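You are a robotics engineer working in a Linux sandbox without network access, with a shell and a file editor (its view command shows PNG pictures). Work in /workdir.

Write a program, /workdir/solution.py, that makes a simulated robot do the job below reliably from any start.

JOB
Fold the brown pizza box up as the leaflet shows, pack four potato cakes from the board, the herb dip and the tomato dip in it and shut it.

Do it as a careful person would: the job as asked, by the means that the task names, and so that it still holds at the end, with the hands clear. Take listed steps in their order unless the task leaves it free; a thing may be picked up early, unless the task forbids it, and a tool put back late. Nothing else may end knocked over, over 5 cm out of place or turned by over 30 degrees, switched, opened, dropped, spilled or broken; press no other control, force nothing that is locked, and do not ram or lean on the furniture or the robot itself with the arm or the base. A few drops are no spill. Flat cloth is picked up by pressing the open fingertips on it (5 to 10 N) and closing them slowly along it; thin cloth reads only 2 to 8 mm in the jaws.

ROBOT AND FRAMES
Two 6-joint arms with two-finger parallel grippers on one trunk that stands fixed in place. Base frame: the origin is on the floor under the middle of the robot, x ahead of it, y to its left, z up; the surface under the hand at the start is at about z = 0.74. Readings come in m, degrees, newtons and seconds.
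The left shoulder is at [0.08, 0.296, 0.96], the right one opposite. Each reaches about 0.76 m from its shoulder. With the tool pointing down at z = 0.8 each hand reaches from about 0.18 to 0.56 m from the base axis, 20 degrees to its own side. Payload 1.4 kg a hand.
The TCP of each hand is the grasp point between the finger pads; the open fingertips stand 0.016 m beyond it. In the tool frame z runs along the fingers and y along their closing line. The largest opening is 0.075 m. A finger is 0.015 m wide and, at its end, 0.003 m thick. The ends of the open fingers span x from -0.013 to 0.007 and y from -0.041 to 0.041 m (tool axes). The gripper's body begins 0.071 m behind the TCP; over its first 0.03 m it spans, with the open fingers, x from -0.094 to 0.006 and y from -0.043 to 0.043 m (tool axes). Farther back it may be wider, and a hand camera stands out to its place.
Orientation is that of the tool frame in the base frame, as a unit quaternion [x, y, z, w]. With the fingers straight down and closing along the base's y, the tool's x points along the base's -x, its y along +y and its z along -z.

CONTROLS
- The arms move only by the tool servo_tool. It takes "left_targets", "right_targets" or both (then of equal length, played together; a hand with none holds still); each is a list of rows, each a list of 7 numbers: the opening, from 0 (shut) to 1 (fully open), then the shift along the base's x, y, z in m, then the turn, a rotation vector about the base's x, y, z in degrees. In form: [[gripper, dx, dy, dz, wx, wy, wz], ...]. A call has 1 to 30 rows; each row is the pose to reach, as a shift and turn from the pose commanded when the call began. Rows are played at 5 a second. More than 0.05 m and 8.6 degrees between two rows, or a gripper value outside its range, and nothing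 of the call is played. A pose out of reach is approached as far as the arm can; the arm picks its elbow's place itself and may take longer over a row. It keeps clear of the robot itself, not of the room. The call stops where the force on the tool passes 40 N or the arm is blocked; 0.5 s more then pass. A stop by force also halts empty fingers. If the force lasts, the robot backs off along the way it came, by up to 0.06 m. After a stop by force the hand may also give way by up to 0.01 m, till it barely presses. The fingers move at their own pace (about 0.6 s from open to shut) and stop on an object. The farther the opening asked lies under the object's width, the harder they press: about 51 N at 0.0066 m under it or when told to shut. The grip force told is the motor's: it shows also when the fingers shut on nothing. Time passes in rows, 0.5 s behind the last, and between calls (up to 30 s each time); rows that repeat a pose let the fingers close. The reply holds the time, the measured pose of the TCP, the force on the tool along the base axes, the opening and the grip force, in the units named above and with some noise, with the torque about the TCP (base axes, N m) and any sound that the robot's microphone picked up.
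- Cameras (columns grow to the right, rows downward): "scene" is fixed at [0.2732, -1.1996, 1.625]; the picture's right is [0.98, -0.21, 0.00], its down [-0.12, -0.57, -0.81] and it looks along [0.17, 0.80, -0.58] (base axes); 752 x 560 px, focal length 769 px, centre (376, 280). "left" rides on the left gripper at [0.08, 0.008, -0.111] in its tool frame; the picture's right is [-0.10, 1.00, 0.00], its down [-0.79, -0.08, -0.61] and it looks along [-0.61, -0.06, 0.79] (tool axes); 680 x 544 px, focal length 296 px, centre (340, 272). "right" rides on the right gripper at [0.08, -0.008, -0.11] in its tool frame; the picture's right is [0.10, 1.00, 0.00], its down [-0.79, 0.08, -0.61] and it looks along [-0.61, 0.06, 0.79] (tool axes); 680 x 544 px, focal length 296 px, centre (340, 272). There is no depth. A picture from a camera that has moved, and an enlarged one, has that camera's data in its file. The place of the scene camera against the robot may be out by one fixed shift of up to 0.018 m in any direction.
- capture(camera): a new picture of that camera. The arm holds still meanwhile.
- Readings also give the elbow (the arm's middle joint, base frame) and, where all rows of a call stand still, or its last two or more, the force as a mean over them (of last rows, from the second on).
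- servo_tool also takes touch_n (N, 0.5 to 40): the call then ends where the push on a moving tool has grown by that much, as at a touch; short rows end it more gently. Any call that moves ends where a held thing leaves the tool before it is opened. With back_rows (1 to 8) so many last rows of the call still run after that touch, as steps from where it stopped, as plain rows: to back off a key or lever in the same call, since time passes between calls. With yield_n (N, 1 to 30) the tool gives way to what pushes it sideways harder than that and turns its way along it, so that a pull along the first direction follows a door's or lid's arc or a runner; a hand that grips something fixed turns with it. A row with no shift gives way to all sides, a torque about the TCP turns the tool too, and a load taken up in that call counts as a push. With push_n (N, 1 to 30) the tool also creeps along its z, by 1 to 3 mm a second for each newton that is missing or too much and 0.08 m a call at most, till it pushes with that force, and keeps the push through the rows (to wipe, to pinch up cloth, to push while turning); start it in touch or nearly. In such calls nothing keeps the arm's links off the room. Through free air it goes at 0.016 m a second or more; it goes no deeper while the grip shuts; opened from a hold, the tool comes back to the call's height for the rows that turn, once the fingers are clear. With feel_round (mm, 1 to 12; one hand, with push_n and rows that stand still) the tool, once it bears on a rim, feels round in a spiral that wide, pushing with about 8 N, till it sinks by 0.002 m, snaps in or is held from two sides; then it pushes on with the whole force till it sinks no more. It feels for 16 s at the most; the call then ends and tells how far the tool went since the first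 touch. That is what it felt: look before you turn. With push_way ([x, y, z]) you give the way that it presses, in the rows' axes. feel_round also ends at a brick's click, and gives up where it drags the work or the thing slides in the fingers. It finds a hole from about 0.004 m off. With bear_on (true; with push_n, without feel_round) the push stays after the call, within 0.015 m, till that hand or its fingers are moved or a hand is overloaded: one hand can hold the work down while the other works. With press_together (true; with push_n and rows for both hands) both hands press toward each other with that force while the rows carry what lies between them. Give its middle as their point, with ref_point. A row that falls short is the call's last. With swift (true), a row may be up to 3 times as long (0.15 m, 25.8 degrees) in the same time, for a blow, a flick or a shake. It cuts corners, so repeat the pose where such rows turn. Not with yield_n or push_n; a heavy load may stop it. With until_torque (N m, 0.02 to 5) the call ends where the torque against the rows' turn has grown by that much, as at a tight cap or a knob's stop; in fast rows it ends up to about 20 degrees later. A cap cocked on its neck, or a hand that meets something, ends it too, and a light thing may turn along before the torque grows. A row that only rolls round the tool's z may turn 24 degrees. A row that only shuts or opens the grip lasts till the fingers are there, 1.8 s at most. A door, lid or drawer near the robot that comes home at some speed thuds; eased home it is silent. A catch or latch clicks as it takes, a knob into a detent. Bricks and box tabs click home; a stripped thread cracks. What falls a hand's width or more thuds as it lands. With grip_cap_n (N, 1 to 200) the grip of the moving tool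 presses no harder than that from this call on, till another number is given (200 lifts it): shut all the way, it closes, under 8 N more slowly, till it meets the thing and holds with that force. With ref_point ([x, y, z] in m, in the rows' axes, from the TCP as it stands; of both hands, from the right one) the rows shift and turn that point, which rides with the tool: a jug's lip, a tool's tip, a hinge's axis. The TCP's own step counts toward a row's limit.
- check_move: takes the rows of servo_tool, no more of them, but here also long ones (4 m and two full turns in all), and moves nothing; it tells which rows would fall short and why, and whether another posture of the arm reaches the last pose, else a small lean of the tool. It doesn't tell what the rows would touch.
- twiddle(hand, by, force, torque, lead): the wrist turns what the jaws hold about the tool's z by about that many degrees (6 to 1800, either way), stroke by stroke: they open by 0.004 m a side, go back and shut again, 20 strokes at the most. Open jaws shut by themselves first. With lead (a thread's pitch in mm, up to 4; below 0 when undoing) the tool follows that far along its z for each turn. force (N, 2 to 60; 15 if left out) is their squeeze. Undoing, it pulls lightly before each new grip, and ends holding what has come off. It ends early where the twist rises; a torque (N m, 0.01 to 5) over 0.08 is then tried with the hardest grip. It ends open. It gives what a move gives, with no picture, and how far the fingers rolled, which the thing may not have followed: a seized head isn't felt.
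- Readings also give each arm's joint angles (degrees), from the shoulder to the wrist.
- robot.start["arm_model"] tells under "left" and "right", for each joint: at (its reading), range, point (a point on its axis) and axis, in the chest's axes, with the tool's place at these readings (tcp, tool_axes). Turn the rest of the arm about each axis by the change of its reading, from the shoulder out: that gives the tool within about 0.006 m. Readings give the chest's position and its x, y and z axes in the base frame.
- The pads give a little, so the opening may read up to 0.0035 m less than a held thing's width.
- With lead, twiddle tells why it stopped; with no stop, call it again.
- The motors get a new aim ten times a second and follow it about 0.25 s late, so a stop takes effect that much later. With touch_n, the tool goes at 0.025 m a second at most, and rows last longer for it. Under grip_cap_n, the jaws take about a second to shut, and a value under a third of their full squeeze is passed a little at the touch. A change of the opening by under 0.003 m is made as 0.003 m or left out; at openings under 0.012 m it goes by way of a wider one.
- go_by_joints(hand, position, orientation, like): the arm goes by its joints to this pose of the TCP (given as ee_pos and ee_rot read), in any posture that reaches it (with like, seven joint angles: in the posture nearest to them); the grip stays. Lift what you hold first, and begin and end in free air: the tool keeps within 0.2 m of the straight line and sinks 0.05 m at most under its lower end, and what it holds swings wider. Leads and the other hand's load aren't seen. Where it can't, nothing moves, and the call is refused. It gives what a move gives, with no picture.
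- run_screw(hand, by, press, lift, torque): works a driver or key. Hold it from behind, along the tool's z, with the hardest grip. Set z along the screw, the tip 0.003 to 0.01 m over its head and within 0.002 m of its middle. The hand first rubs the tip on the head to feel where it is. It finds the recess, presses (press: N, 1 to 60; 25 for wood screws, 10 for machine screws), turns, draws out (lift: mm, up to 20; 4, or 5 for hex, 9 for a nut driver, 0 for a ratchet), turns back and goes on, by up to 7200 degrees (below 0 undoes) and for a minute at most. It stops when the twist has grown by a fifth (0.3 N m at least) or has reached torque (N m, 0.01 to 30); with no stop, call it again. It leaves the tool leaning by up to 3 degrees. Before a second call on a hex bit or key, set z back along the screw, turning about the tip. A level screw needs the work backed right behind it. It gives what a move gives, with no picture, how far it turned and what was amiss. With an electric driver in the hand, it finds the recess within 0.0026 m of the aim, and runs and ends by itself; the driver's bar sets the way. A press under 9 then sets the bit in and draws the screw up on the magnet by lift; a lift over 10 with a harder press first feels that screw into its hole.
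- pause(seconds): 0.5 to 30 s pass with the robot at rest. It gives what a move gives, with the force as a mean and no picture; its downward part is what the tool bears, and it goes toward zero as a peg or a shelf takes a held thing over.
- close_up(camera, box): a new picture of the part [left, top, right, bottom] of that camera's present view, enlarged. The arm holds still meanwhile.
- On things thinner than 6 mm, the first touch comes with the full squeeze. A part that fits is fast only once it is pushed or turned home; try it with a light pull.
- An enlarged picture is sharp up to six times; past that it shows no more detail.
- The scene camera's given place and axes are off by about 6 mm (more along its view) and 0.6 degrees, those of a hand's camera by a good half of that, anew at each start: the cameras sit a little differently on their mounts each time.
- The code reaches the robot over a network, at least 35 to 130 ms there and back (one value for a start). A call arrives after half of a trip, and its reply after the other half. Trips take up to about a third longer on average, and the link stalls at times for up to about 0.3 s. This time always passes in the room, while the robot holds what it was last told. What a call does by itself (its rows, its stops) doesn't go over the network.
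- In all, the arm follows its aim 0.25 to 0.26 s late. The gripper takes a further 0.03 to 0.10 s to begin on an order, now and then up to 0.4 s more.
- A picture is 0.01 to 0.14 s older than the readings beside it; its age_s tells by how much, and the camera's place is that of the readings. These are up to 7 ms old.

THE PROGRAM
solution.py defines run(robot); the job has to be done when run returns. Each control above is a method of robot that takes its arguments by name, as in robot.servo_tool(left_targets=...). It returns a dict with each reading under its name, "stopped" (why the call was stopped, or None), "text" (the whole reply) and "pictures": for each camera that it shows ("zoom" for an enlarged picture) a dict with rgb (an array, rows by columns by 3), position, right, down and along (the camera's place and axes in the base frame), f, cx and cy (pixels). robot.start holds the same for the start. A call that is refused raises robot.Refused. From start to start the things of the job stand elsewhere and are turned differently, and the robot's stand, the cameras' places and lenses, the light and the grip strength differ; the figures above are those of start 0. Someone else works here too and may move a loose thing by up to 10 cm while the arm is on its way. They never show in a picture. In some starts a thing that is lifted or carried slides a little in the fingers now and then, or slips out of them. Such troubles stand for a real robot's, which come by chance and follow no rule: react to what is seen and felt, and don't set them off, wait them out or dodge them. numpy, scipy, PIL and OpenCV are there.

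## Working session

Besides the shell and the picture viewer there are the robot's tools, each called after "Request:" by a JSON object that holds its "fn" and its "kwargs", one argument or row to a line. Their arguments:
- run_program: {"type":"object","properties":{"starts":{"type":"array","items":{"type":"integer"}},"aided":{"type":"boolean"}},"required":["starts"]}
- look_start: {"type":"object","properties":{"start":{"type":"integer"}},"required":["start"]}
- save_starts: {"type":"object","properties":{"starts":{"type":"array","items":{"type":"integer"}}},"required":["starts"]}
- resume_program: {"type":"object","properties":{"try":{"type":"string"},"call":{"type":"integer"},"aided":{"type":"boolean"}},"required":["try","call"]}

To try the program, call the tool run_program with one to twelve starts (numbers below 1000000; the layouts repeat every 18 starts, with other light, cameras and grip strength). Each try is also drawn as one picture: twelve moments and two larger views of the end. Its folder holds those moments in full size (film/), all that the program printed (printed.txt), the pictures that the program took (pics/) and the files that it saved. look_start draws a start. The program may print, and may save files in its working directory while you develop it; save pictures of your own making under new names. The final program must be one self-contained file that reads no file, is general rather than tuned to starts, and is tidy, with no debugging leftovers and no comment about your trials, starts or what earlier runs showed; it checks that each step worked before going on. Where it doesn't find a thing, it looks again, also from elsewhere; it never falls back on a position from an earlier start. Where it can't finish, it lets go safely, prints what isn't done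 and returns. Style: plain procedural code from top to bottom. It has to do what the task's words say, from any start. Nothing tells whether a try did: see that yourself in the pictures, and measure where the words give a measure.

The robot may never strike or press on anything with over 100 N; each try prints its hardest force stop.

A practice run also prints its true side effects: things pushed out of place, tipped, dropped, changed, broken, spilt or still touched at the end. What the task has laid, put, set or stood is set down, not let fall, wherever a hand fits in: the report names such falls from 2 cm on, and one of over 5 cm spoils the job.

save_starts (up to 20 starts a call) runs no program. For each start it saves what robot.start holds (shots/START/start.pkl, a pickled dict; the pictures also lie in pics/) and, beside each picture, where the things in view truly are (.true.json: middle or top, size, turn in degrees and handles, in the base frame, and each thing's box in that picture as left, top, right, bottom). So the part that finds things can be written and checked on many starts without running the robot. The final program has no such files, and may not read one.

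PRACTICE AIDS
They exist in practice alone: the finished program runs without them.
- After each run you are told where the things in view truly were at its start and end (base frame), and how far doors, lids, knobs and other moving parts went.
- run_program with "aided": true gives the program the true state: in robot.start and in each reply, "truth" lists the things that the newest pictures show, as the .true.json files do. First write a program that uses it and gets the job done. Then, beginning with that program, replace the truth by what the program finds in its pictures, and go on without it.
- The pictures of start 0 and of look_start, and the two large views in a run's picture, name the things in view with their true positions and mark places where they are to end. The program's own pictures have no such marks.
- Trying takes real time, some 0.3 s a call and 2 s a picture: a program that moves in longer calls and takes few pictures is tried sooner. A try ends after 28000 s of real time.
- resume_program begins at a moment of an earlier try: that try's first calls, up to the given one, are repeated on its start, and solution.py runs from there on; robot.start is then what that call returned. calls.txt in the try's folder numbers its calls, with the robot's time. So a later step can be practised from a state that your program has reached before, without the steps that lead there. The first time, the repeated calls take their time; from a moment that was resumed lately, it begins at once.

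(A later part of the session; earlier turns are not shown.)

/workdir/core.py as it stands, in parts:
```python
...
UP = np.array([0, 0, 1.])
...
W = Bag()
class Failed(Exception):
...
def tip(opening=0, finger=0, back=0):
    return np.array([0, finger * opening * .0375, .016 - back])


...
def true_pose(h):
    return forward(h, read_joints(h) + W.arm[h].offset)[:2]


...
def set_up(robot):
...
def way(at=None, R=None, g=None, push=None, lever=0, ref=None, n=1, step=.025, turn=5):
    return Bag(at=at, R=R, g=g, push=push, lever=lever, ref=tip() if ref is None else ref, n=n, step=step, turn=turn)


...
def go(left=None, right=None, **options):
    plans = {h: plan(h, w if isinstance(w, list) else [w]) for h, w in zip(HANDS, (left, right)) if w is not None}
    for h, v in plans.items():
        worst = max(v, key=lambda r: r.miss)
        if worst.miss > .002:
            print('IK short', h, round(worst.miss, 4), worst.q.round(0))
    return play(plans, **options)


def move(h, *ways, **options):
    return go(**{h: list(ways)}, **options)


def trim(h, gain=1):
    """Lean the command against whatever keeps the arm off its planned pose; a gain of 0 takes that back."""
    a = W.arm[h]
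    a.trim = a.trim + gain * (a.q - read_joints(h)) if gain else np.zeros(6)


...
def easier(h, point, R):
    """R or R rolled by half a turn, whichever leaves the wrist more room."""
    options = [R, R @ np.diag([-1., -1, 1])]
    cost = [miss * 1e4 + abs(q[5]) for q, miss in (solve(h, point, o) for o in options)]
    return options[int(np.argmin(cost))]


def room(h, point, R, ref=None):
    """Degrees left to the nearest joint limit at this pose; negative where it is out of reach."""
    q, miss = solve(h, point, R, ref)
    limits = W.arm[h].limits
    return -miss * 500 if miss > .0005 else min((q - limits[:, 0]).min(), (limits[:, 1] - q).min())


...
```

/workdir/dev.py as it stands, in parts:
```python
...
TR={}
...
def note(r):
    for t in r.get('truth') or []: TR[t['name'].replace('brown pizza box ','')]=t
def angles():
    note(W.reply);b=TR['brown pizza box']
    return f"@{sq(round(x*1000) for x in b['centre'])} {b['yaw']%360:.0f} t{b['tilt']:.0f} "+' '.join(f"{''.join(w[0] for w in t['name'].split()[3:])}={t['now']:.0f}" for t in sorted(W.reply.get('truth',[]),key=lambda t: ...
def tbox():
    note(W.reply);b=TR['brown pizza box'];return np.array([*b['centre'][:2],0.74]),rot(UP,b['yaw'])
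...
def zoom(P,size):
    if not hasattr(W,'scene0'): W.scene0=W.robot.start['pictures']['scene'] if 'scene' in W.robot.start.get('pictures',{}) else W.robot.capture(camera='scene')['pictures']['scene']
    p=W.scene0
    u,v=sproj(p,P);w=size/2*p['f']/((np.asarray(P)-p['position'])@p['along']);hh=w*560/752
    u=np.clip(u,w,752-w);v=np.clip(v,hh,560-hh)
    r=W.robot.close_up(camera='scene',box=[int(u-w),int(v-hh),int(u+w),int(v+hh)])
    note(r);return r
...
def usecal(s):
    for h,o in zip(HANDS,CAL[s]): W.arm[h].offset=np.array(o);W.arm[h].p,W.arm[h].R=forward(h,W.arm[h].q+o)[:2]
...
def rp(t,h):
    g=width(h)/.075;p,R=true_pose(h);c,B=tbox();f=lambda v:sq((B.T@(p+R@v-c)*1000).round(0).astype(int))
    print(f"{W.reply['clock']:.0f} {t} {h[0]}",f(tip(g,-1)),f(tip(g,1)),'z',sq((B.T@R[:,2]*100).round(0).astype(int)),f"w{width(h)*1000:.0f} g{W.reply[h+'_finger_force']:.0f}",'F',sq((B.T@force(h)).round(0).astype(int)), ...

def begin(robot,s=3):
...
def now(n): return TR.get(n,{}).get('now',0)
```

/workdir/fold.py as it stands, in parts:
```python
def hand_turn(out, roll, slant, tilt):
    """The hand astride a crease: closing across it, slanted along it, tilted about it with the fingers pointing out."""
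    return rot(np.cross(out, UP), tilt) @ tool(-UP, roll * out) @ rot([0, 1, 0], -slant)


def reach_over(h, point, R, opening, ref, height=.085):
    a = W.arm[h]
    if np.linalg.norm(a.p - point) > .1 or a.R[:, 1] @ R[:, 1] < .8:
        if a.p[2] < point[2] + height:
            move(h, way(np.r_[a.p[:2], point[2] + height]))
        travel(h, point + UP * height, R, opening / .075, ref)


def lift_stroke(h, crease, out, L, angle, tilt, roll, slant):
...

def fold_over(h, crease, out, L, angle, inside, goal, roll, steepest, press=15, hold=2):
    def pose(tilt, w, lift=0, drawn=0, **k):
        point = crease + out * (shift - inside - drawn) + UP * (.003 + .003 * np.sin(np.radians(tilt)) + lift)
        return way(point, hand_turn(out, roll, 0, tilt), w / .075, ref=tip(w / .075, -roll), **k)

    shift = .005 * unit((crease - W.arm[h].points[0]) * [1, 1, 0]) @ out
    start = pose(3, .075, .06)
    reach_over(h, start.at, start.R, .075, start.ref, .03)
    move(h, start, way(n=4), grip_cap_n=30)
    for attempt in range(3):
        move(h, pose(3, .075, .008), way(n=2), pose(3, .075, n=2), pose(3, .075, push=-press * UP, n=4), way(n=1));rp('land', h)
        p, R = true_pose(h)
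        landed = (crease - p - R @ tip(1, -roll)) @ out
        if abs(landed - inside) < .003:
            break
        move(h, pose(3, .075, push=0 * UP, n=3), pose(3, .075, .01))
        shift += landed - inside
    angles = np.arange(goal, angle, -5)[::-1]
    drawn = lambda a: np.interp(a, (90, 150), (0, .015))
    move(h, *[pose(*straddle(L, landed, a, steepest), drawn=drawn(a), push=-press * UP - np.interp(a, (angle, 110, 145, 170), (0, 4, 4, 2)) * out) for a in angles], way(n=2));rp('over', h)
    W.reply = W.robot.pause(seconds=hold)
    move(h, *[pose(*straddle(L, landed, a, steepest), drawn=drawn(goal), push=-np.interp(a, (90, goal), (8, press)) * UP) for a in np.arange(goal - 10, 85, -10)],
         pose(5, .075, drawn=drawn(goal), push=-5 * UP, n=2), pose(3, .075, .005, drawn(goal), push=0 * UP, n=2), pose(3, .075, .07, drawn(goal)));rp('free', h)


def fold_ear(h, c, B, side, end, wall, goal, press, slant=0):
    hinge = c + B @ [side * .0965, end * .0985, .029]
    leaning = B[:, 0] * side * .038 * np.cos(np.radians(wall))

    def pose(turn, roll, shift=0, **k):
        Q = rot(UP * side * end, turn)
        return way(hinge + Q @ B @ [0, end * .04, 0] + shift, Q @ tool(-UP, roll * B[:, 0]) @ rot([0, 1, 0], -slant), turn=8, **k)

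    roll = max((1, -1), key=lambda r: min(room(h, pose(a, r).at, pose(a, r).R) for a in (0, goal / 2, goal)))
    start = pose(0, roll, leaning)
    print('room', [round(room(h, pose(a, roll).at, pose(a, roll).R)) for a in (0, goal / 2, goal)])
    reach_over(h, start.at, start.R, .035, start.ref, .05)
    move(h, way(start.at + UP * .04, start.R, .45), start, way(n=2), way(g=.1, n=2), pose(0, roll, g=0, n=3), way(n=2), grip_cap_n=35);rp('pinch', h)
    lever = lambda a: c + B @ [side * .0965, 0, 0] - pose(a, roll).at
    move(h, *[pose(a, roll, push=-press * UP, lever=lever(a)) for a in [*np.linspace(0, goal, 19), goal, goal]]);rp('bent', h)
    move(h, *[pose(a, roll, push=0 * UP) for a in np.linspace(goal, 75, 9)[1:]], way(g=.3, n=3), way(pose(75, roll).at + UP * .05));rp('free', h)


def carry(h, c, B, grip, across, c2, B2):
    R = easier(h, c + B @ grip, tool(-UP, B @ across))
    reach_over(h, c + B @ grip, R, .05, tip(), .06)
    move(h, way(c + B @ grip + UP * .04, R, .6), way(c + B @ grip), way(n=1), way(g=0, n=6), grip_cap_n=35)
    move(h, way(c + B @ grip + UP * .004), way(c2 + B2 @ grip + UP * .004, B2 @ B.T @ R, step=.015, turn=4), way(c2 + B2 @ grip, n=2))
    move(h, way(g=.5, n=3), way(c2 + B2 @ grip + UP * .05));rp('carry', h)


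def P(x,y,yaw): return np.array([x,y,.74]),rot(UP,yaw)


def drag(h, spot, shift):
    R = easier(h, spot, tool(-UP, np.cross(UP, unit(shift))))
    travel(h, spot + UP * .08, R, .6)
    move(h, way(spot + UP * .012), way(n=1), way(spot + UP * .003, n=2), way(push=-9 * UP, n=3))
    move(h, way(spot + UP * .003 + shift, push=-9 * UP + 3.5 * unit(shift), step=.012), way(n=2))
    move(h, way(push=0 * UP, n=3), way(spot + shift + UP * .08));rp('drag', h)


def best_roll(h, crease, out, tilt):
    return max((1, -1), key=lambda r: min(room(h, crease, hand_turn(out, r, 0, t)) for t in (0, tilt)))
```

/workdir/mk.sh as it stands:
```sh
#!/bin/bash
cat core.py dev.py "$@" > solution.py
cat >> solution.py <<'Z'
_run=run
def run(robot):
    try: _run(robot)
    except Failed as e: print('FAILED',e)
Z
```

```bash
cd /workdir; python - <<'E'
s=open('core.py').read()
s=s.replace("""        worst = max(v, key=lambda r: r.miss)
        if worst.miss > .002:
            print('IK short', h, round(worst.miss, 4), worst.q.round(0))
""","""        if max(r.miss for r in v) > .004:
            raise Failed(f'a move is out of the {h} hand\\'s reach')
""")
open('core.py','w').write(s)
s=open('fold.py').read()
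s=s.replace("\n    W.reply = W.robot.pause(seconds=hold)","").replace(", hold=2","").replace("way(n=2));rp('over'","way(n=5));rp('over'")
s=s.replace("(90, 150), (0, .015))","(90, 150), (0, .006))").replace("(0, 4, 4, 2))","(1.5, 4, 4, 2))")
open('fold.py','w').write(s)
E
cat > e8.py <<'E'
def bring(h,x,y):
    c,B=tbox();d=np.array([x,y,.74])-c
    if np.linalg.norm(d)>.012: drag(h,c+B@[0,.06,0],d)
def side(h,sg,name,y,tilt,steep,at):
    def geo():
        c,B=tbox();return c+B@[sg*.0965,y,0],sg*B[:,0],.0511,TR[name]['now']
    zoom(geo()[0],.3);roll=best_roll(h,*geo()[:2],tilt)
    for k in range(7):
        if geo()[3]>=40: break
        lift_stroke(h,*geo(),tilt,roll,0)
    else: raise Failed('lift')
    for k in range(4):
        if geo()[3]>78.5: break
        bring(h,*at)
        d=min(.057,.067-.0511*np.cos(np.radians(geo()[3])))
        fold_over(h,*geo(),d,158 if d>.038 else 135,roll,steep)
def run(robot):
    set_up(robot);usecal(3);note(robot.start);h='right'
    bring(h,.39,-.21)
    side(h,1,'right side',.04,42,33,(.385,-.21))
    side(h,-1,'left side',.04,55,38,(.395,-.21))
    for sg,name in((1,'right side'),(-1,'left side')):
        for end in(-1,1):
            zoom(tbox()[0],.35)
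            fold_ear(h,*tbox(),sg,end,TR[name]['now'],130,3.5)
    zoom(tbox()[0],.4)
E
./mk.sh fold.py e8.py
```

```text
(no output)
```

Request:
{"fn": "run_program", "kwargs": {
  "starts": [3],
  "aided": true
}}

```text
start 3: the program ran to its end; ended at 253 s after 151 calls; force stops 0; side effects: none; picture: runs/041_start3/film.png
truly, at the start (base frame, m): brown pizza box middle [0.457, -0.194, 0.741], turned 170.0 degrees; potato cake middle [0.482, 0.121, 0.758], turned -156.0 degrees; brown pizza box inside top [0.457, -0.195, 0.743], turned 170.0 degrees; potato cake middle [0.421, 0.182, 0.758], turned 134.0 degrees; potato cake middle [0.485, 0.241, 0.758], turned -86.0 degrees; potato cake middle [0.546, 0.181, 0.758], turned -16.0 degrees; herb dip middle [0.55, 0.305, 0.761], turned -46.0 degrees; tomato dip middle [0.609, 0.243, 0.761], turned -46.0 degrees; brown pizza box right front ear middle [0.359, -0.047, 0.741], turned to -0.0 degrees (shut 90.0, open 0.0); brown pizza box right side middle [0.337, -0.173, 0.741], turned to 0.0 degrees (shut 90.0, open 0.0); brown pizza box front wall middle [0.479, -0.068, 0.741], turned to -0.0 degrees (shut 90.0, open 0.0); brown pizza box wall top middle [0.484, -0.04, 0.741], turned to -0.0 degrees (shut 90.0, open 0.0); board middle [0.516, 0.213, 0.744], turned -46.0 degrees; brown pizza box inner wall middle [0.489, -0.012, 0.741], turned to 0.0 degrees (shut 90.0, open 0.0); brown pizza box right back ear middle [0.315, -0.298, 0.741], turned to 0.0 degrees (shut 90.0, open 0.0); brown pizza box back wall middle [0.436, -0.319, 0.741], turned to -0.0 degrees (shut 90.0, open 0.0)
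truly, at the end (base frame, m): brown pizza box middle [0.365, -0.194, 0.742], turned 170.0 degrees; potato cake middle [0.482, 0.121, 0.758], turned -156.0 degrees; brown pizza box inside top [0.365, -0.196, 0.743], turned 170.0 degrees; potato cake middle [0.421, 0.182, 0.758], turned 134.0 degrees; potato cake middle [0.485, 0.241, 0.758], turned -86.0 degrees; potato cake middle [0.546, 0.181, 0.758], turned -16.0 degrees; herb dip middle [0.55, 0.305, 0.761], turned -46.0 degrees; tomato dip middle [0.609, 0.243, 0.761], turned -46.0 degrees; brown pizza box right back ear middle [0.272, -0.291, 0.772], turned to 64.4 degrees (shut 90.0, open 0.0); brown pizza box back wall middle [0.344, -0.32, 0.742], turned to -0.2 degrees (shut 90.0, open 0.0); brown pizza box right side middle [0.265, -0.177, 0.767], turned to 79.1 degrees (shut 90.0, open 0.0); brown pizza box left back ear middle [0.443, -0.336, 0.767], turned to 0.0 degrees (shut 90.0, open 0.0); brown pizza box lid middle [0.323, -0.44, 0.741], turned to 0.1 degrees (shut 90.0, open 0.0); brown pizza box right lid wing middle [0.212, -0.425, 0.742], turned to 0.0 degrees (shut 90.0, open 0.0); brown pizza box left side middle [0.464, -0.211, 0.767], turned to 81.2 degrees (shut 90.0, open 0.0); brown pizza box right front ear middle [0.31, -0.073, 0.772], turned to 66.3 degrees (shut 90.0, open 0.0)
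truly, parts that move: brown pizza box right front ear turns from 90 (shut) to 0 (open) degrees: -0 at the start, -9 to 128.9 on the way, 66.3 at the end; brown pizza box right side turns from 90 (shut) to 0 (open) degrees: 0 at the start, 0 to 140.6 on the way, 79.1 at the end; brown pizza box front wall turns from 90 (shut) to 0 (open) degrees: -0 at the start, -0 to 1 on the way, 0.6 at the end; brown pizza box wall top turns from 90 (shut) to 0 (open) degrees: -0 at the start, -0.1 to -0 on the way, -0 at the end; brown pizza box inner wall turns from 90 (shut) to 0 (open) degrees: 0 at the start, -0.1 to 0 on the way, -0.1 at the end; brown pizza box right back ear turns from 90 (shut) to 0 (open) degrees: 0 at the start, -9.2 to 124.9 on the way, 64.4 at the end; brown pizza box back wall turns from 90 (shut) to 0 (open) degrees: -0 at the start, -0.2 to 1.5 on the way, -0.2 at the end; brown pizza box left back ear turns from 90 (shut) to 0 (open) degrees: 0 at the start, -10.7 to 0.3 on the way, 0 at the end
00 w75 g0 F -3,-2,-2 @399,-199,742 173 t0 rs=56
72 drag r 15,76,80 49,45,80 z -2,-2,-100 w46 g0 F 1,-1,-1 @425,-213,741 170 t0 rs=57
79 land r 59,41,0 133,41,5 z 7,0,-100 w75 g0 F 2,1,17 @425,-213,741 170 t0 rs=57
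85 over r 63,43,3 78,43,12 z 56,-1,-83 w17 g5 F -1,-1,11 @434,-213,741 169 t0 rbe=-2 rfe=-2 rs=136
89 free r 50,38,75 124,39,77 z 3,-1,-100 w75 g0 F 0,1,-3 @435,-214,741 169 t0 rs=73
99 drag r 2,82,81 5,37,81 z -2,0,-100 w45 g0 F 0,0,-2 @394,-211,741 170 t0 rs=73
107 land r 46,41,0 120,41,5 z 7,0,-100 w74 g0 F 2,0,18 @394,-211,741 170 t0 rs=73
113 over r 52,42,4 68,42,18 z 65,1,-76 w22 g5 F 5,1,13 @405,-212,741 169 t0 rbe=-9 rfe=-9 rs=141
117 free r 37,37,75 112,39,77 z 2,-2,-100 w75 g0 F -1,1,-2 @405,-212,741 169 t0 rs=79
133 free r -186,38,20 -111,38,20 z -1,-1,-100 w75 g0 F 7,1,1 @401,-212,741 169 t0 ls=24
146 free r -186,41,21 -111,40,20 z -1,-1,-100 w75 g0 F 6,1,1 @398,-211,741 170 t0 ls=39
160 free r -170,41,21 -95,42,20 z 0,-1,-100 w75 g0 F 7,2,0 @412,-208,741 169 t0 ls=69 rs=79
169 drag r -39,79,81 -23,36,81 z -2,0,-100 w46 g0 F 0,-1,-1 @373,-206,741 165 t0 ls=69 rs=79
177 land r -123,39,3 -49,40,0 z -4,0,-100 w75 g0 F -1,0,16 @373,-206,741 165 t0 ls=69 rs=79
183 over r -72,42,15 -57,42,3 z -63,2,-78 w20 g5 F -2,1,12 @360,-203,741 166 t0 lbe=-8 lfe=-8 ls=140 rs=79
187 free r -140,40,79 -66,38,73 z -7,-1,-100 w75 g0 F 1,-1,-2 @360,-203,741 166 t0 ls=78 rs=79
197 drag r -9,83,81 -6,38,82 z -2,-1,-100 w45 g0 F 0,-1,-2 @393,-206,741 166 t0 ls=78 rs=78
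205 land r -116,39,2 -41,40,-1 z -4,0,-100 w75 g0 F -1,0,18 @393,-206,741 166 t0 ls=78 rs=78
211 over r -71,40,19 -52,40,5 z -59,2,-81 w24 g5 F -3,0,11 @378,-204,741 167 t0 lbe=-10 lfe=-10 ls=141 rs=78
215 free r -136,37,80 -61,36,74 z -8,-1,-100 w75 g0 F 0,0,-2 @378,-204,741 167 t0 ls=82 rs=78
room [45, 45, 39]
226 pinch r 92,-136,29 95,-136,29 z 0,-1,-100 w2 g33 F 3,4,1 @377,-200,743 167 t1 ls=81 rs=88
231 bent r 64,-78,26 62,-79,26 z 1,-1,-100 w2 g33 F -3,-4,-1 @373,-208,741 167 t0 ls=81 rfe=129 rs=91
235 free r 55,-99,79 62,-121,79 z 0,-2,-100 w22 g0 F 0,0,-2 @377,-202,741 165 t0 ls=81 rfe=66 rs=79
room [21, 40, 44]
244 pinch r 96,138,28 94,138,28 z -1,-1,-100 w2 g32 F 3,0,1 @379,-203,745 165 t2 ls=81 rs=89
249 bent r 58,74,27 59,72,27 z -1,0,-100 w2 g33 F -4,-2,2 @370,-194,742 169 t0 ls=81 rbe=125 rfe=66 rs=91
253 free r 53,119,80 45,98,80 z -2,0,-100 w22 g0 F 0,-1,-2 @365,-194,742 170 t0 ls=81 rbe=64 rfe=66 rs=79
room [-10, 35, 34]
FAILED the right hand cannot reach [ 0.49  -0.075  0.819]
```

```bash
cd /workdir; cat > front.py <<'E'


def hold_down(h, c, B, spot, press):
    R = easier(h, c + B @ spot, hand_turn(-B[:, 1], 1, 0, 22))
    reach_over(h, c + B @ spot, R, .002, tip(), .09)
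    move(h, way(c + B @ spot + UP * .015, R, 0), way(n=1), way(c + B @ spot + UP * .003, n=2), way(push=-press * UP, n=4))


def curl(wall, top, along):
    """Point on the inner wall's outer face (outward, up) and that face's normal, for given crease angles."""
    a = np.radians([wall, wall + top, wall + 2 * top])
    normal = np.array([np.sin(a[2]), -np.cos(a[2])])
    return np.array([np.cos(a), np.sin(a)]) @ [.051, .0069, along] + .0015 * normal, normal


def roll_front(h, c, B, x=0, slant=22, along=.03):
    out, hinge = -B[:, 1], c + B @ [x, -.1015, .0015]
    roll = max((1, -1), key=lambda r: hand_turn(out, r, 0, 0)[:, 0] @ B[:, 0])

    def pose(o, z, tilt, w, push=(0, 0), **k):
        return way(hinge + out * o + UP * z, hand_turn(out, roll, slant, -tilt), w / .075, push[0] * out + push[1] * UP, ref=tip(w / .075, -roll), step=.012, **k)

    def stage(wall, top, tilt, spare=None):
        point, normal = curl(wall, top, along)
        t, a = np.radians([tilt, wall])
        point = point + normal * .003 * np.clip(np.sin(np.radians(tilt + 180 - wall - 2 * top) - np.pi / 2), 0, 1)
        w = 0 if spare is None else (.0015 - point @ [np.sin(a), -np.cos(a)]) / np.sin(a + t) + spare
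        push = -normal * .004 * (.4 * top + 9.5) / along - np.array([np.interp(top, (36, 60, 90), (0, 4, 3)), 0])
        return pose(*point, tilt, w, push * (top < 85))

    def seg(name, *ways, gain=.7, **k):
        move(h, *ways, way(n=1), **k);rp(name, h)
        print('   err', (B.T @ (true_pose(h)[0] - W.arm[h].p) * 1000).round(0))
        trim(h, gain)

    start = pose(.125, .006, 50, 0)
    reach_over(h, start.at, start.R, 0, start.ref, .06)
    move(h, start, way(n=1), pose(.09, .006, 50, 0, (-1, 0)), grip_cap_n=40)
    seg('half', stage(12, 6, 50), stage(30, 10, 50), stage(43, 12, 48), stage(55, 15, 45))
    seg('up', stage(70, 21, 40), stage(76, 26, 38, .02))
    seg('over', stage(80, 36, 36, .004))
    seg('flat', stage(83, 47, 33, 0))
    zoom(hinge+UP*.03,.25)
    seg('down', stage(86, 60, 22, 0))
    seg('in', stage(89, 74, 8, 0))
    seg('near', stage(90, 83, 2, 0))
    seg('shut', stage(90, 90, 0, 0), way(g=0, n=5), gain=0)
    zoom(hinge+UP*.03,.25)
    seg('open', way(g=.4, push=0 * UP, n=4), way(hinge + UP * .09), gain=0)
E
cat > e9.py <<'E'
def run(robot):
    begin(robot);h='right'
    zoom(tbox()[0],.35)
    carry(h,*tbox(),np.array([.098,0,.03]),np.array([1,0,0]),*P(.385,-.25,186))
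    for end in(-1,1):
        zoom(tbox()[0],.35)
        fold_ear(h,*tbox(),-1,end,now('left side'),132,3.5)
    zoom(tbox()[0],.35)
    carry(h,*tbox(),np.array([.098,0,.03]),np.array([1,0,0]),*P(.39,-.18,180))
    for k in range(3):
        c,B=tbox();zoom(c+B@[0,-.14,.02],.26)
        a=now('inner wall')+now('wall top')
        if a>10: break
        lift_stroke(h,c+B@[0,-.1594,0],-B[:,1],.0502,a,30,best_roll(h,c+B@[0,-.1594,0],-B[:,1],0),0)
    move(h,way(W.arm[h].p+UP*.07))
    print('MARK',W.reply['clock'])
    hold_down(h,*tbox(),np.array([0,0,0]),15);rp('hold',h)
    roll_front('left',*tbox())
    zoom(tbox()[0],.4)
E
./mk.sh fold.py front.py e9.py; tail -4 runs/041_start3/calls.txt
```

```text
148 248.8 s servo_tool
149 248.8 s check_move
150 252.7 s servo_tool
151 252.7 s close_up
```

Request:
{"fn": "resume_program", "kwargs": {
  "try": "041_start3",
  "call": 150,
  "aided": true
}}

```text
start 3: the program ran to its end; ended at 391 s after 100 calls; force stops 0; side effects: cake box is still touched; picture: runs/042_start3/film.png
truly, at the start (base frame, m): brown pizza box middle [0.457, -0.194, 0.741], turned 170.0 degrees; potato cake middle [0.482, 0.121, 0.758], turned -156.0 degrees; brown pizza box inside top [0.457, -0.195, 0.743], turned 170.0 degrees; potato cake middle [0.421, 0.182, 0.758], turned 134.0 degrees; potato cake middle [0.485, 0.241, 0.758], turned -86.0 degrees; potato cake middle [0.546, 0.181, 0.758], turned -16.0 degrees; herb dip middle [0.55, 0.305, 0.761], turned -46.0 degrees; tomato dip middle [0.609, 0.243, 0.761], turned -46.0 degrees; brown pizza box right front ear middle [0.359, -0.047, 0.741], turned to -0.0 degrees (shut 90.0, open 0.0); brown pizza box right side middle [0.337, -0.173, 0.741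], turned to 0.0 degrees (shut 90.0, open 0.0); brown pizza box front wall middle [0.479, -0.068, 0.741], turned to -0.0 degrees (shut 90.0, open 0.0); brown pizza box wall top middle [0.484, -0.04, 0.741], turned to -0.0 degrees (shut 90.0, open 0.0); board middle [0.516, 0.213, 0.744], turned -46.0 degrees; brown pizza box inner wall middle [0.489, -0.012, 0.741], turned to 0.0 degrees (shut 90.0, open 0.0); brown pizza box right back ear middle [0.315, -0.298, 0.741], turned to 0.0 degrees (shut 90.0, open 0.0); brown pizza box back wall middle [0.436, -0.319, 0.741], turned to -0.0 degrees (shut 90.0, open 0.0)
truly, at the end (base frame, m): brown pizza box middle [0.386, -0.191, 0.741], turned 180.0 degrees; potato cake middle [0.482, 0.121, 0.758], turned -156.0 degrees; brown pizza box inside top [0.386, -0.193, 0.743], turned 180.0 degrees; potato cake middle [0.421, 0.182, 0.758], turned 134.0 degrees; potato cake middle [0.485, 0.241, 0.758], turned -86.0 degrees; potato cake middle [0.546, 0.181, 0.758], turned -16.0 degrees; herb dip middle [0.55, 0.305, 0.761], turned -46.0 degrees; tomato dip middle [0.609, 0.243, 0.761], turned -46.0 degrees; brown pizza box right side middle [0.285, -0.19, 0.767], turned to 79.6 degrees (shut 90.0, open 0.0); brown pizza box right front ear middle [0.312, -0.08, 0.771], turned to 65.8 degrees (shut 90.0, open 0.0); brown pizza box left side middle [0.486, -0.192, 0.767], turned to 81.9 degrees (shut 90.0, open 0.0); brown pizza box front wall middle [0.387, -0.064, 0.742], turned to 0.2 degrees (shut 90.0, open 0.0); brown pizza box left front ear middle [0.46, -0.082, 0.771], turned to 66.6 degrees (shut 90.0, open 0.0); brown pizza box back wall middle [0.385, -0.318, 0.741], turned to 0.1 degrees (shut 90.0, open 0.0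); brown pizza box wall top middle [0.387, -0.035, 0.742], turned to -1.3 degrees (shut 90.0, open 0.0); brown pizza box right back ear middle [0.309, -0.301, 0.771], turned to 63.7 degrees (shut 90.0, open 0.0)
truly, parts that move: brown pizza box right front ear turns from 90 (shut) to 0 (open) degrees: -0 at the start, -9 to 128.9 on the way, 65.8 at the end; brown pizza box right side turns from 90 (shut) to 0 (open) degrees: 0 at the start, 0 to 140.6 on the way, 79.6 at the end; brown pizza box front wall turns from 90 (shut) to 0 (open) degrees: -0 at the start, -1.3 to 1 on the way, 0.2 at the end; brown pizza box wall top turns from 90 (shut) to 0 (open) degrees: -0 at the start, -4 to 6.6 on the way, -1.3 at the end; brown pizza box inner wall turns from 90 (shut) to 0 (open) degrees: 0 at the start, -0.1 to 27.1 on the way, 7.4 at the end; brown pizza box right back ear turns from 90 (shut) to 0 (open) degrees: 0 at the start, -9.2 to 124.9 on the way, 63.7 at the end; brown pizza box back wall turns from 90 (shut) to 0 (open) degrees: -0 at the start, -0.5 to 1.5 on the way, 0.1 at the end; brown pizza box left back ear turns from 90 (shut) to 0 (open) degrees: 0 at the start, -10.7 to 130.9 on the way, 66.8 at the end
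85 t0 ls=81 rbe=64 rfe=66 rs=80
room [12, 39, 38]
282 pinch r -101,-138,28 -103,-138,28 z -1,0,-100 w2 g33 F -5,0,-2 @378,-250,742 186 t0 ls=91 rfe=66 rs=80
287 bent r -72,-76,27 -71,-78,27 z 0,-2,-100 w2 g32 F 0,-1,5 @377,-251,741 187 t0 lfe=130 ls=90 rfe=66 rs=80
290 free r -65,-100,78 -72,-121,78 z -1,-1,-100 w22 g0 F 0,0,-2 @375,-250,741 187 t0 lfe=67 ls=82 rfe=66 rs=80
room [17, 41, 41]
300 pinch r -102,139,27 -100,139,27 z 0,0,-100 w2 g33 F -6,1,-2 @370,-250,742 187 t0 ls=90 rbe=64 rs=79
305 bent r -69,75,26 -70,74,26 z 1,1,-100 w2 g33 F 3,-1,2 @370,-250,741 187 t0 lbe=131 lfe=67 ls=90 rbe=64 rs=79
309 free r -74,119,78 -67,98,78 z -1,1,-100 w22 g0 F 0,0,-3 @369,-251,742 186 t0 lbe=67 lfe=67 ls=82 rbe=64 rs=79
321 carry r 69,-5,81 106,-5,80 z -2,-1,-100 w37 g0 F 0,1,-3 @385,-182,742 180 t0 lfe=67 ls=82 rbe=64 rfe=66 rs=80
335 free r -3,-168,21 -3,-243,20 z -1,1,-100 w75 g0 F 5,5,1 @385,-183,742 180 t0 iw=6 lfe=67 ls=82 rfe=66 rs=80
346 free r -3,-169,20 -2,-244,19 z -1,1,-100 w75 g0 F 6,5,1 @385,-185,741 180 t0 iw=8 lfe=67 ls=82 rfe=66 rs=80
361 free r -3,-171,21 -3,-246,20 z -1,1,-100 w75 g0 F 6,5,0 @385,-189,742 180 t0 iw=8 lfe=67 ls=82 rfe=66 rs=80
MARK 362.8
368 hold r 3,4,1 3,4,1 z 1,-37,-93 w0 g27 F 1,0,18 @385,-188,741 180 t0 lbe=67 lfe=67 ls=82 rbe=64 rfe=66 rs=80
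378 half l -2,-132,91 -2,-132,91 z -38,69,-61 w0 g41 F 1,-1,-4 @386,-191,741 180 t0 iw=7 lfe=67 ls=82 rfe=66 rs=80
   err [-3. 10. 11.]
379 up l 4,-99,77 4,-139,46 z -37,56,-74 w50 g0 F 2,-2,1 @386,-191,741 180 t0 iw=7 lfe=67 ls=82 rfe=66 rs=80
   err [ 3. -1. -5.]
381 over l 7,-93,60 9,-129,37 z -35,51,-79 w43 g0 F 4,-5,1 @386,-191,741 180 t0 iw=7 lfe=67 ls=82 rfe=66 rs=80
   err [  7.  -9. -12.]
382 flat l 6,-80,53 7,-114,32 z -36,49,-79 w40 g0 F 3,-4,2 @386,-191,741 180 t0 iw=7 lfe=67 ls=82 rfe=66 rs=80
   err [ 5. -4. -7.]
383 down l 1,-72,44 1,-105,30 z -37,36,-86 w36 g0 F 4,-5,1 @386,-191,741 180 t0 iw=7 lfe=67 ls=82 rfe=66 rs=80
   err [ 0.  2. -1.]
385 in l -1,-94,29 -1,-119,26 z -37,10,-92 w25 g0 F 3,-6,1 @386,-191,741 180 t0 iw=7 lfe=67 ls=82 rfe=66 rs=80
   err [ -2. -12.  -1.]
386 near l -3,-99,27 -3,-118,27 z -38,0,-93 w18 g0 F 4,-8,0 @386,-191,741 180 t0 iw=7 lfe=67 ls=82 rfe=66 rs=80
   err [ -4. -10.   3.]
388 shut l -2,-91,33 -2,-91,33 z -40,3,-92 w0 g23 F 5,-6,1 @386,-191,741 180 t0 iw=7 lfe=67 ls=82 rfe=66 rs=80
   err [-2. 10. 11.]
390 open l 0,-88,93 0,-118,93 z -38,1,-92 w30 g0 F 1,0,-3 @386,-191,741 180 t0 lfe=67 ls=82 rbe=64 rfe=66 rs=80
   err [-1.  1.  2.]
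```

```bash
cd /workdir; grep -n "321\.\|320\.\|322\." runs/042_start3/calls.txt; cat > e10.py <<'E'
def run(robot):
    begin(robot);h='right'
    for k in range(3):
        c,B=tbox();zoom(c+B@[0,-.14,.02],.26)
        a=now('inner wall')+now('wall top')
        if a>18: break
        r=best_roll(h,c+B@[0,-.1594,0],-B[:,1],0);x=.025*np.sign(hand_turn(-B[:,1],r,0,0)[:,0]@B[:,0])
        lift_stroke(h,c+B@[x,-.1594,0],-B[:,1],.0502,a,45,r,0)
    move(h,way(W.arm[h].p+UP*.07))
    print('MARK',W.reply['clock'])
    hold_down(h,*tbox(),np.array([0,0,0]),15);rp('hold',h)
    roll_front('left',*tbox())
    zoom(tbox()[0],.4)
E
./mk.sh fold.py front.py e10.py
```

```text
192:192 320.6 s servo_tool
193:193 320.7 s close_up
194:194 320.8 s check_move
```

Request:
{"fn": "resume_program", "kwargs": {
  "try": "042_start3",
  "call": 192,
  "aided": true
}}

```text
start 3: the program ran to its end; ended at 380 s after 52 calls; force stops 0; side effects: cake box is still touched; picture: runs/043_start3/film.png
truly, at the start (base frame, m): brown pizza box middle [0.457, -0.194, 0.741], turned 170.0 degrees; potato cake middle [0.482, 0.121, 0.758], turned -156.0 degrees; brown pizza box inside top [0.457, -0.195, 0.743], turned 170.0 degrees; potato cake middle [0.421, 0.182, 0.758], turned 134.0 degrees; potato cake middle [0.485, 0.241, 0.758], turned -86.0 degrees; potato cake middle [0.546, 0.181, 0.758], turned -16.0 degrees; herb dip middle [0.55, 0.305, 0.761], turned -46.0 degrees; tomato dip middle [0.609, 0.243, 0.761], turned -46.0 degrees; brown pizza box right front ear middle [0.359, -0.047, 0.741], turned to -0.0 degrees (shut 90.0, open 0.0); brown pizza box right side middle [0.337, -0.173, 0.741], turned to 0.0 degrees (shut 90.0, open 0.0);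 brown pizza box front wall middle [0.479, -0.068, 0.741], turned to -0.0 degrees (shut 90.0, open 0.0); brown pizza box wall top middle [0.484, -0.04, 0.741], turned to -0.0 degrees (shut 90.0, open 0.0); board middle [0.516, 0.213, 0.744], turned -46.0 degrees; brown pizza box inner wall middle [0.489, -0.012, 0.741], turned to 0.0 degrees (shut 90.0, open 0.0); brown pizza box right back ear middle [0.315, -0.298, 0.741], turned to 0.0 degrees (shut 90.0, open 0.0); brown pizza box back wall middle [0.436, -0.319, 0.741], turned to -0.0 degrees (shut 90.0, open 0.0)
truly, at the end (base frame, m): brown pizza box middle [0.385, -0.176, 0.741], turned -180.0 degrees; potato cake middle [0.482, 0.121, 0.758], turned -156.0 degrees; brown pizza box inside top [0.385, -0.178, 0.743], turned -180.0 degrees; potato cake middle [0.421, 0.182, 0.758], turned 134.0 degrees; potato cake middle [0.485, 0.241, 0.758], turned -86.0 degrees; potato cake middle [0.546, 0.181, 0.758], turned -16.0 degrees; herb dip middle [0.55, 0.305, 0.761], turned -46.0 degrees; tomato dip middle [0.609, 0.243, 0.761], turned -46.0 degrees; brown pizza box inner wall middle [0.384, -0.071, 0.813], turned to 64.8 degrees (shut 90.0, open 0.0); brown pizza box wall top middle [0.384, -0.054, 0.792], turned to 2.1 degrees (shut 90.0, open 0.0); brown pizza box front wall middle [0.384, -0.065, 0.765], turned to 68.2 degrees (shut 90.0, open 0.0); brown pizza box right front ear middle [0.303, -0.08, 0.777], turned to 94.6 degrees (shut 90.0, open 0.0); brown pizza box right side middle [0.277, -0.176, 0.764], turned to 63.2 degrees (shut 90.0, open 0.0); brown pizza box left side middle [0.492, -0.175, 0.765], turned to 65.3 degrees (shut 90.0, open 0.0); brown pizza box left front ear middle [0.465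, -0.08, 0.777], turned to 94.7 degrees (shut 90.0, open 0.0); brown pizza box back wall middle [0.385, -0.303, 0.741], turned to 0.1 degrees (shut 90.0, open 0.0)
truly, parts that move: brown pizza box right front ear turns from 90 (shut) to 0 (open) degrees: -0 at the start, -0 to 168.4 on the way, 94.6 at the end; brown pizza box right side turns from 90 (shut) to 0 (open) degrees: 0 at the start, 0 to 89.4 on the way, 63.2 at the end; brown pizza box front wall turns from 90 (shut) to 0 (open) degrees: -0 at the start, -0.1 to 121.9 on the way, 68.2 at the end; brown pizza box wall top turns from 90 (shut) to 0 (open) degrees: -0 at the start, -0.7 to 14.9 on the way, 2.1 at the end; brown pizza box inner wall turns from 90 (shut) to 0 (open) degrees: 0 at the start, -0.1 to 122.8 on the way, 64.8 at the end; brown pizza box right back ear turns from 90 (shut) to 0 (open) degrees: 0 at the start, 0 to 64.4 on the way, 63.8 at the end; brown pizza box back wall turns from 90 (shut) to 0 (open) degrees: -0 at the start, -0.5 to 0.1 on the way, 0.1 at the end; brown pizza box left back ear turns from 90 (shut) to 0 (open) degrees: 0 at the start, -0.2 to 130.9 on the way, 67 at the end
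sync left [ 2.6 -0.4 -5.7] [-0.115 -0.573 -0.003] 
sync right [-0.6 -0.7 -7.8] [-0.16   0.324 -0.165] 
339 free r 22,-165,21 22,-240,20 z -1,1,-100 w75 g0 F 5,4,1 @385,-180,742 180 t0 iw=13 lfe=66 ls=82 rfe=66 rs=80
351 free r 21,-167,20 22,-241,20 z -1,1,-100 w74 g0 F 5,5,0 @385,-178,742 180 t0 iw=23 lfe=66 ls=82 rfe=66 rs=80
MARK 352.2
358 hold r 3,6,0 3,6,0 z 1,-37,-93 w0 g2 F 1,1,18 @385,-176,741 180 t0 lbe=67 lfe=66 ls=82 rbe=64 rfe=66 rs=80
367 half l -6,-134,89 -6,-134,89 z -39,68,-63 w0 g36 F 0,-3,-3 @385,-176,741 180 t0 fw=54 iw=38 lfe=76 ls=73 rfe=75 rs=72 wt=8
   err [-6.  5.  9.]
369 up l 0,-89,90 -1,-128,59 z -38,59,-71 w50 g0 F 2,-4,5 @385,-176,741 180 t0 fw=77 iw=45 lfe=85 ls=73 rfe=85 rs=71 wt=10
   err [-0.  6.  7.]
370 over l -1,-78,80 -1,-111,55 z -38,56,-73 w41 g1 F 3,-5,6 @385,-176,741 180 t0 fw=86 iw=50 lfe=89 ls=73 rfe=91 rs=71 wt=11
   err [-1.  4.  6.]
371 flat l -1,-68,74 -1,-101,51 z -37,53,-76 w41 g0 F 5,-8,12 @385,-176,741 180 t0 fw=96 iw=47 lfe=112 ls=73 rfe=110 rs=72 wt=10
   err [-1.  5. 13.]
373 down l -1,-58,64 -2,-91,49 z -38,39,-84 w36 g0 F 6,-6,14 @385,-176,741 180 t0 fw=108 iw=46 lfe=151 ls=64 rfe=150 rs=64 wt=11
   err [-2. 13. 18.]
374 in l -4,-65,52 -5,-90,48 z -40,17,-90 w26 g0 F 6,-3,18 @385,-176,741 180 t0 fw=111 iw=59 lfe=152 ls=60 rfe=152 rs=60 wt=15
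   err [-4. 13. 21.]
376 near l -4,-71,47 -5,-89,46 z -40,8,-91 w18 g7 F 5,0,20 @385,-176,741 180 t0 fw=115 iw=70 lfe=154 ls=55 rfe=155 rs=55 wt=13
   err [-4. 14. 22.]
378 shut l -5,-75,44 -6,-82,44 z -41,6,-91 w6 g45 F 5,1,21 @385,-176,741 180 t0 fw=122 iw=123 lfe=168 ls=46 rfe=168 rs=45
   err [-5. 18. 21.]
380 open l -3,-84,91 -3,-114,91 z -38,0,-92 w30 g0 F 1,-1,-4 @385,-176,741 180 t0 fw=68 iw=65 lfe=95 ls=65 rfe=95 rs=63 wt=2
   err [-3.  2. -0.]
```

```bash
cd /workdir
python - <<'E'
s=open('fold.py').read()
s=s.replace("end * .0985, .029]","end * .0985, .036]").replace("B[:, 0] * side * .038 *","B[:, 0] * side * .043 *").replace("[0, end * .04, 0]","[0, end * .043, 0]")
s=s.replace("np.linspace(0, goal, 19), goal, goal]","np.linspace(0, goal, 23), *[goal] * 6]").replace("np.linspace(goal, 75, 9)[1:]], way(g=.3, n=3), way(pose(75, roll)","np.linspace(goal, 90, 11)[1:]], way(g=.3, n=3), way(pose(90, roll)")
s=s.replace("    print('room', [round(room(h, pose(a, roll).at, pose(a, roll).R)) for a in (0, goal / 2, goal)])\n","").replace(";rp('pinch', h)","").replace(";rp('land', h)","")
s=s.replace("way(n=5));rp('over'","way(n=12));rp('over'")
open('fold.py','w').write(s)
s=open('front.py').read()
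a=s.index("    seg('half'");b=s.index("    seg('shut'")
s=s[:a]+'''    seg('half', stage(12, 8, 50), stage(30, 12, 50), stage(45, 17, 48))
    seg('up', stage(55, 23, 46), stage(62, 31, 45))
    seg('over', stage(62, 32, 45, .018), stage(67, 42, 44, .004))
    seg('flat', stage(72, 54, 36, 0))
    zoom(hinge+UP*.03,.25)
    seg('down', stage(79, 63, 26, 0))
    seg('in', stage(85, 72, 14, 0))
    seg('near', stage(89, 81, 4, 0))
'''+s[b:]
s=s.replace("along=.03)","along=.035)").replace("-normal * .004 *","-normal * .006 *")
open('front.py','w').write(s)
s=open('e8.py').read()
s=s[:s.index('def run')].replace(">78.5",">80.5").replace("range(4)","range(5)")
s+='''def run(robot):
    set_up(robot);usecal(3);note(robot.start);h='right'
    bring(h,.39,-.21)
    for k in range(3):
        c,B=tbox();zoom(c+B@[0,-.14,.02],.26)
        a=now('inner wall')+now('wall top')
        if a>20: break
        lift_stroke(h,c+B@[0,-.1594,0],-B[:,1],.0502,a,48,best_roll(h,c+B@[0,-.1594,0],-B[:,1],0),0)
    side(h,1,'right side',.04,42,33,(.385,-.21))
    side(h,-1,'left side',.04,55,38,(.395,-.21))
    for sg,name,at in((1,'right side',P(.385,-.2,172)),(-1,'left side',P(.385,-.25,186))):
        zoom(tbox()[0],.35)
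        carry(h,*tbox(),np.array([.098,0,.03]),np.array([1,0,0]),*at)
        for end in(-1,1):
            zoom(tbox()[0],.35)
            fold_ear(h,*tbox(),sg,end,TR[name]['now'],166,3.5)
    zoom(tbox()[0],.35)
    carry(h,*tbox(),np.array([.098,0,.03]),np.array([1,0,0]),*P(.39,-.18,180))
    zoom(tbox()[0],.35)
    print('MARK',W.reply['clock'])
    hold_down(h,*tbox(),np.array([0,0,0]),15);rp('hold',h)
    roll_front('left',*tbox())
    zoom(tbox()[0],.4)
'''
open('e8.py','w').write(s)
E
./mk.sh fold.py front.py e8.py
```

```text
(no output)
```

Request:
{"fn": "run_program", "kwargs": {
  "starts": [3],
  "aided": true
}}

```text
start 3: the program ran to its end; ended at 409 s after 268 calls; force stops 0; side effects: none; picture: runs/044_start3/film.png
truly, at the start (base frame, m): brown pizza box middle [0.457, -0.194, 0.741], turned 170.0 degrees; potato cake middle [0.482, 0.121, 0.758], turned -156.0 degrees; brown pizza box inside top [0.457, -0.195, 0.743], turned 170.0 degrees; potato cake middle [0.421, 0.182, 0.758], turned 134.0 degrees; potato cake middle [0.485, 0.241, 0.758], turned -86.0 degrees; potato cake middle [0.546, 0.181, 0.758], turned -16.0 degrees; herb dip middle [0.55, 0.305, 0.761], turned -46.0 degrees; tomato dip middle [0.609, 0.243, 0.761], turned -46.0 degrees; brown pizza box right front ear middle [0.359, -0.047, 0.741], turned to -0.0 degrees (shut 90.0, open 0.0); brown pizza box right side middle [0.337, -0.173, 0.741], turned to 0.0 degrees (shut 90.0, open 0.0); brown pizza box front wall middle [0.479, -0.068, 0.741], turned to -0.0 degrees (shut 90.0, open 0.0); brown pizza box wall top middle [0.484, -0.04, 0.741], turned to -0.0 degrees (shut 90.0, open 0.0); board middle [0.516, 0.213, 0.744], turned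 -46.0 degrees; brown pizza box inner wall middle [0.489, -0.012, 0.741], turned to 0.0 degrees (shut 90.0, open 0.0); brown pizza box right back ear middle [0.315, -0.298, 0.741], turned to 0.0 degrees (shut 90.0, open 0.0); brown pizza box back wall middle [0.436, -0.319, 0.741], turned to -0.0 degrees (shut 90.0, open 0.0)
truly, at the end (base frame, m): brown pizza box middle [0.381, -0.176, 0.742], turned -179.0 degrees; potato cake middle [0.482, 0.121, 0.758], turned -156.0 degrees; brown pizza box inside top [0.381, -0.178, 0.743], turned -179.0 degrees; potato cake middle [0.421, 0.182, 0.758], turned 134.0 degrees; potato cake middle [0.485, 0.241, 0.758], turned -86.0 degrees; potato cake middle [0.546, 0.181, 0.758], turned -16.0 degrees; herb dip middle [0.55, 0.305, 0.761], turned -46.0 degrees; tomato dip middle [0.609, 0.243, 0.761], turned -46.0 degrees; brown pizza box inner wall middle [0.38, -0.062, 0.802], turned to 70.9 degrees (shut 90.0, open 0.0); brown pizza box wall top middle [0.38, -0.042, 0.785], turned to 24.7 degrees (shut 90.0, open 0.0); brown pizza box front wall middle [0.38, -0.059, 0.761], turned to 51.1 degrees (shut 90.0, open 0.0); brown pizza box right side middle [0.282, -0.178, 0.767], turned to 83.4 degrees (shut 90.0, open 0.0); brown pizza box right front ear middle [0.31, -0.078, 0.77], turned to 88.6 degrees (shut 90.0, open 0.0); brown pizza box left side middle [0.48, -0.175, 0.767], turned to 84.2 degrees (shut 90.0, open 0.0); brown pizza box right back ear middle [0.312, -0.277, 0.77], turned to 86.9 degrees (shut 90.0, open 0.0); brown pizza box left front ear middle [0.45, -0.076, 0.77], turned to 87.8 degrees (shut 90.0, open 0.0)
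truly, parts that move: brown pizza box right front ear turns from 90 (shut) to 0 (open) degrees: -0 at the start, -13 to 165.1 on the way, 88.6 at the end; brown pizza box right side turns from 90 (shut) to 0 (open) degrees: 0 at the start, 0 to 142.4 on the way, 83.4 at the end; brown pizza box front wall turns from 90 (shut) to 0 (open) degrees: -0 at the start, -0.7 to 90.9 on the way, 51.1 at the end; brown pizza box wall top turns from 90 (shut) to 0 (open) degrees: -0 at the start, -0.7 to 55.1 on the way, 24.7 at the end; brown pizza box inner wall turns from 90 (shut) to 0 (open) degrees: 0 at the start, 0 to 123.7 on the way, 70.9 at the end; brown pizza box right back ear turns from 90 (shut) to 0 (open) degrees: 0 at the start, -13.3 to 162.7 on the way, 86.9 at the end; brown pizza box back wall turns from 90 (shut) to 0 (open) degrees: -0 at the start, -0.3 to 0.5 on the way, 0.1 at the end; brown pizza box left back ear turns from 90 (shut) to 0 (open) degrees: 0 at the start, -14.8 to 158.2 on the way, 86.2 at the end
r 79,55,34 81,54,34 z -1,-1,-100 w2 g33 F -4,-2,-1 @366,-194,742 172 t0 ls=83 rbe=163 rfe=89 rs=90
306 free r 43,109,86 41,87,86 z -2,-1,-100 w22 g0 F 1,1,-2 @363,-192,741 173 t0 ls=83 rbe=87 rfe=89 rs=83
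320 carry r 63,-1,82 101,-1,81 z -3,-1,-100 w37 g0 F 0,0,-2 @377,-250,741 186 t0 iw=23 ls=83 rbe=87 rfe=89 rs=83
339 bent r -87,-61,35 -85,-61,35 z 0,-2,-100 w2 g33 F -1,-1,2 @376,-252,741 188 t0 iw=23 lfe=161 ls=91 rfe=89 rs=83
343 free r -61,-90,86 -62,-112,87 z -2,-2,-100 w22 g0 F 0,0,-2 @377,-250,742 188 t0 iw=23 lfe=88 ls=84 rfe=89 rs=83
359 bent r -84,62,33 -86,61,33 z 0,1,-100 w2 g32 F -1,0,1 @380,-238,742 182 t0 lbe=158 lfe=88 ls=90 rbe=87 rs=83
363 free r -64,113,86 -61,91,86 z -2,0,-100 w22 g0 F 2,0,-1 @384,-239,742 181 t0 lbe=86 lfe=88 ls=84 rbe=87 rs=83
377 carry r 69,-6,81 106,-6,80 z -2,-2,-100 w37 g0 F 0,2,-3 @384,-181,742 180 t0 lfe=88 ls=84 rbe=87 rfe=89 rs=83
MARK 376.6
385 hold r 5,2,1 5,2,1 z 1,-37,-93 w0 g0 F 0,-1,19 @384,-181,741 180 t0 lbe=86 lfe=88 ls=84 rbe=87 rfe=89 rs=83
394 half l -4,-144,88 -4,-144,88 z -39,72,-58 w0 g41 F 0,-3,-3 @384,-181,741 180 t0 fw=44 iw=43 lfe=88 ls=84 rbe=87 rfe=89 rs=83 wt=8
   err [-4.  7. 10.]
396 up l -1,-104,86 -1,-104,86 z -37,67,-64 w0 g41 F 3,-5,4 @384,-181,741 180 t0 fw=68 iw=48 lfe=88 ls=84 rbe=87 rfe=89 rs=83 wt=10
   err [-1.  3.  2.]
398 over l 3,-85,77 3,-119,44 z -37,66,-66 w48 g2 F 3,-4,6 @384,-181,741 180 t0 fw=82 iw=53 lfe=88 ls=84 rbe=87 rfe=89 rs=83 wt=11
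   err [2. 4. 4.]
399 flat l 2,-72,64 1,-107,38 z -37,57,-74 w43 g3 F 4,-5,8 @384,-181,741 180 t0 fw=91 iw=68 lfe=96 ls=84 rbe=87 rfe=95 rs=83 wt=13
   err [2. 6. 6.]
400 down l 1,-75,36 1,-110,20 z -37,40,-84 w38 g2 F 3,-3,6 @384,-181,741 180 t0 fw=90 iw=117 lfe=90 ls=84 rbe=87 rfe=90 rs=84 wt=12
   err [ 1. -2. -6.]
EXTRA ['stopped in row 4 (left hand): the held thing left the tool; the commanded pose is now the measured one']
403 in l -1,-79,32 -1,-109,25 z -37,21,-90 w30 g2 F 2,-3,8 @384,-181,741 180 t0 fw=90 iw=118 lfe=90 ls=85 rbe=87 rfe=90 rs=85 wt=20
   err [-1. -3.  3.]
404 near l -1,-85,27 -1,-108,26 z -36,6,-93 w22 g20 F 4,-3,7 @384,-181,741 180 t0 fw=90 iw=120 lfe=90 ls=86 rbe=87 rfe=90 rs=86 wt=32
   err [-1. -3.  6.]
407 shut l 0,-96,25 0,-104,26 z -39,-1,-92 w9 g36 F 5,-8,5 @384,-181,741 180 t0 fw=91 iw=124 lfe=90 ls=87 rbe=87 rfe=90 rs=87 wt=55
   err [-0. -2.  8.]
409 open l -6,-82,95 -6,-112,95 z -38,0,-92 w30 g0 F 1,0,-2 @381,-176,742 181 t0 fw=51 iw=71 lfe=88 ls=84 rbe=87 rfe=89 rs=83 wt=25
   err [-1. -1.  3.]
```

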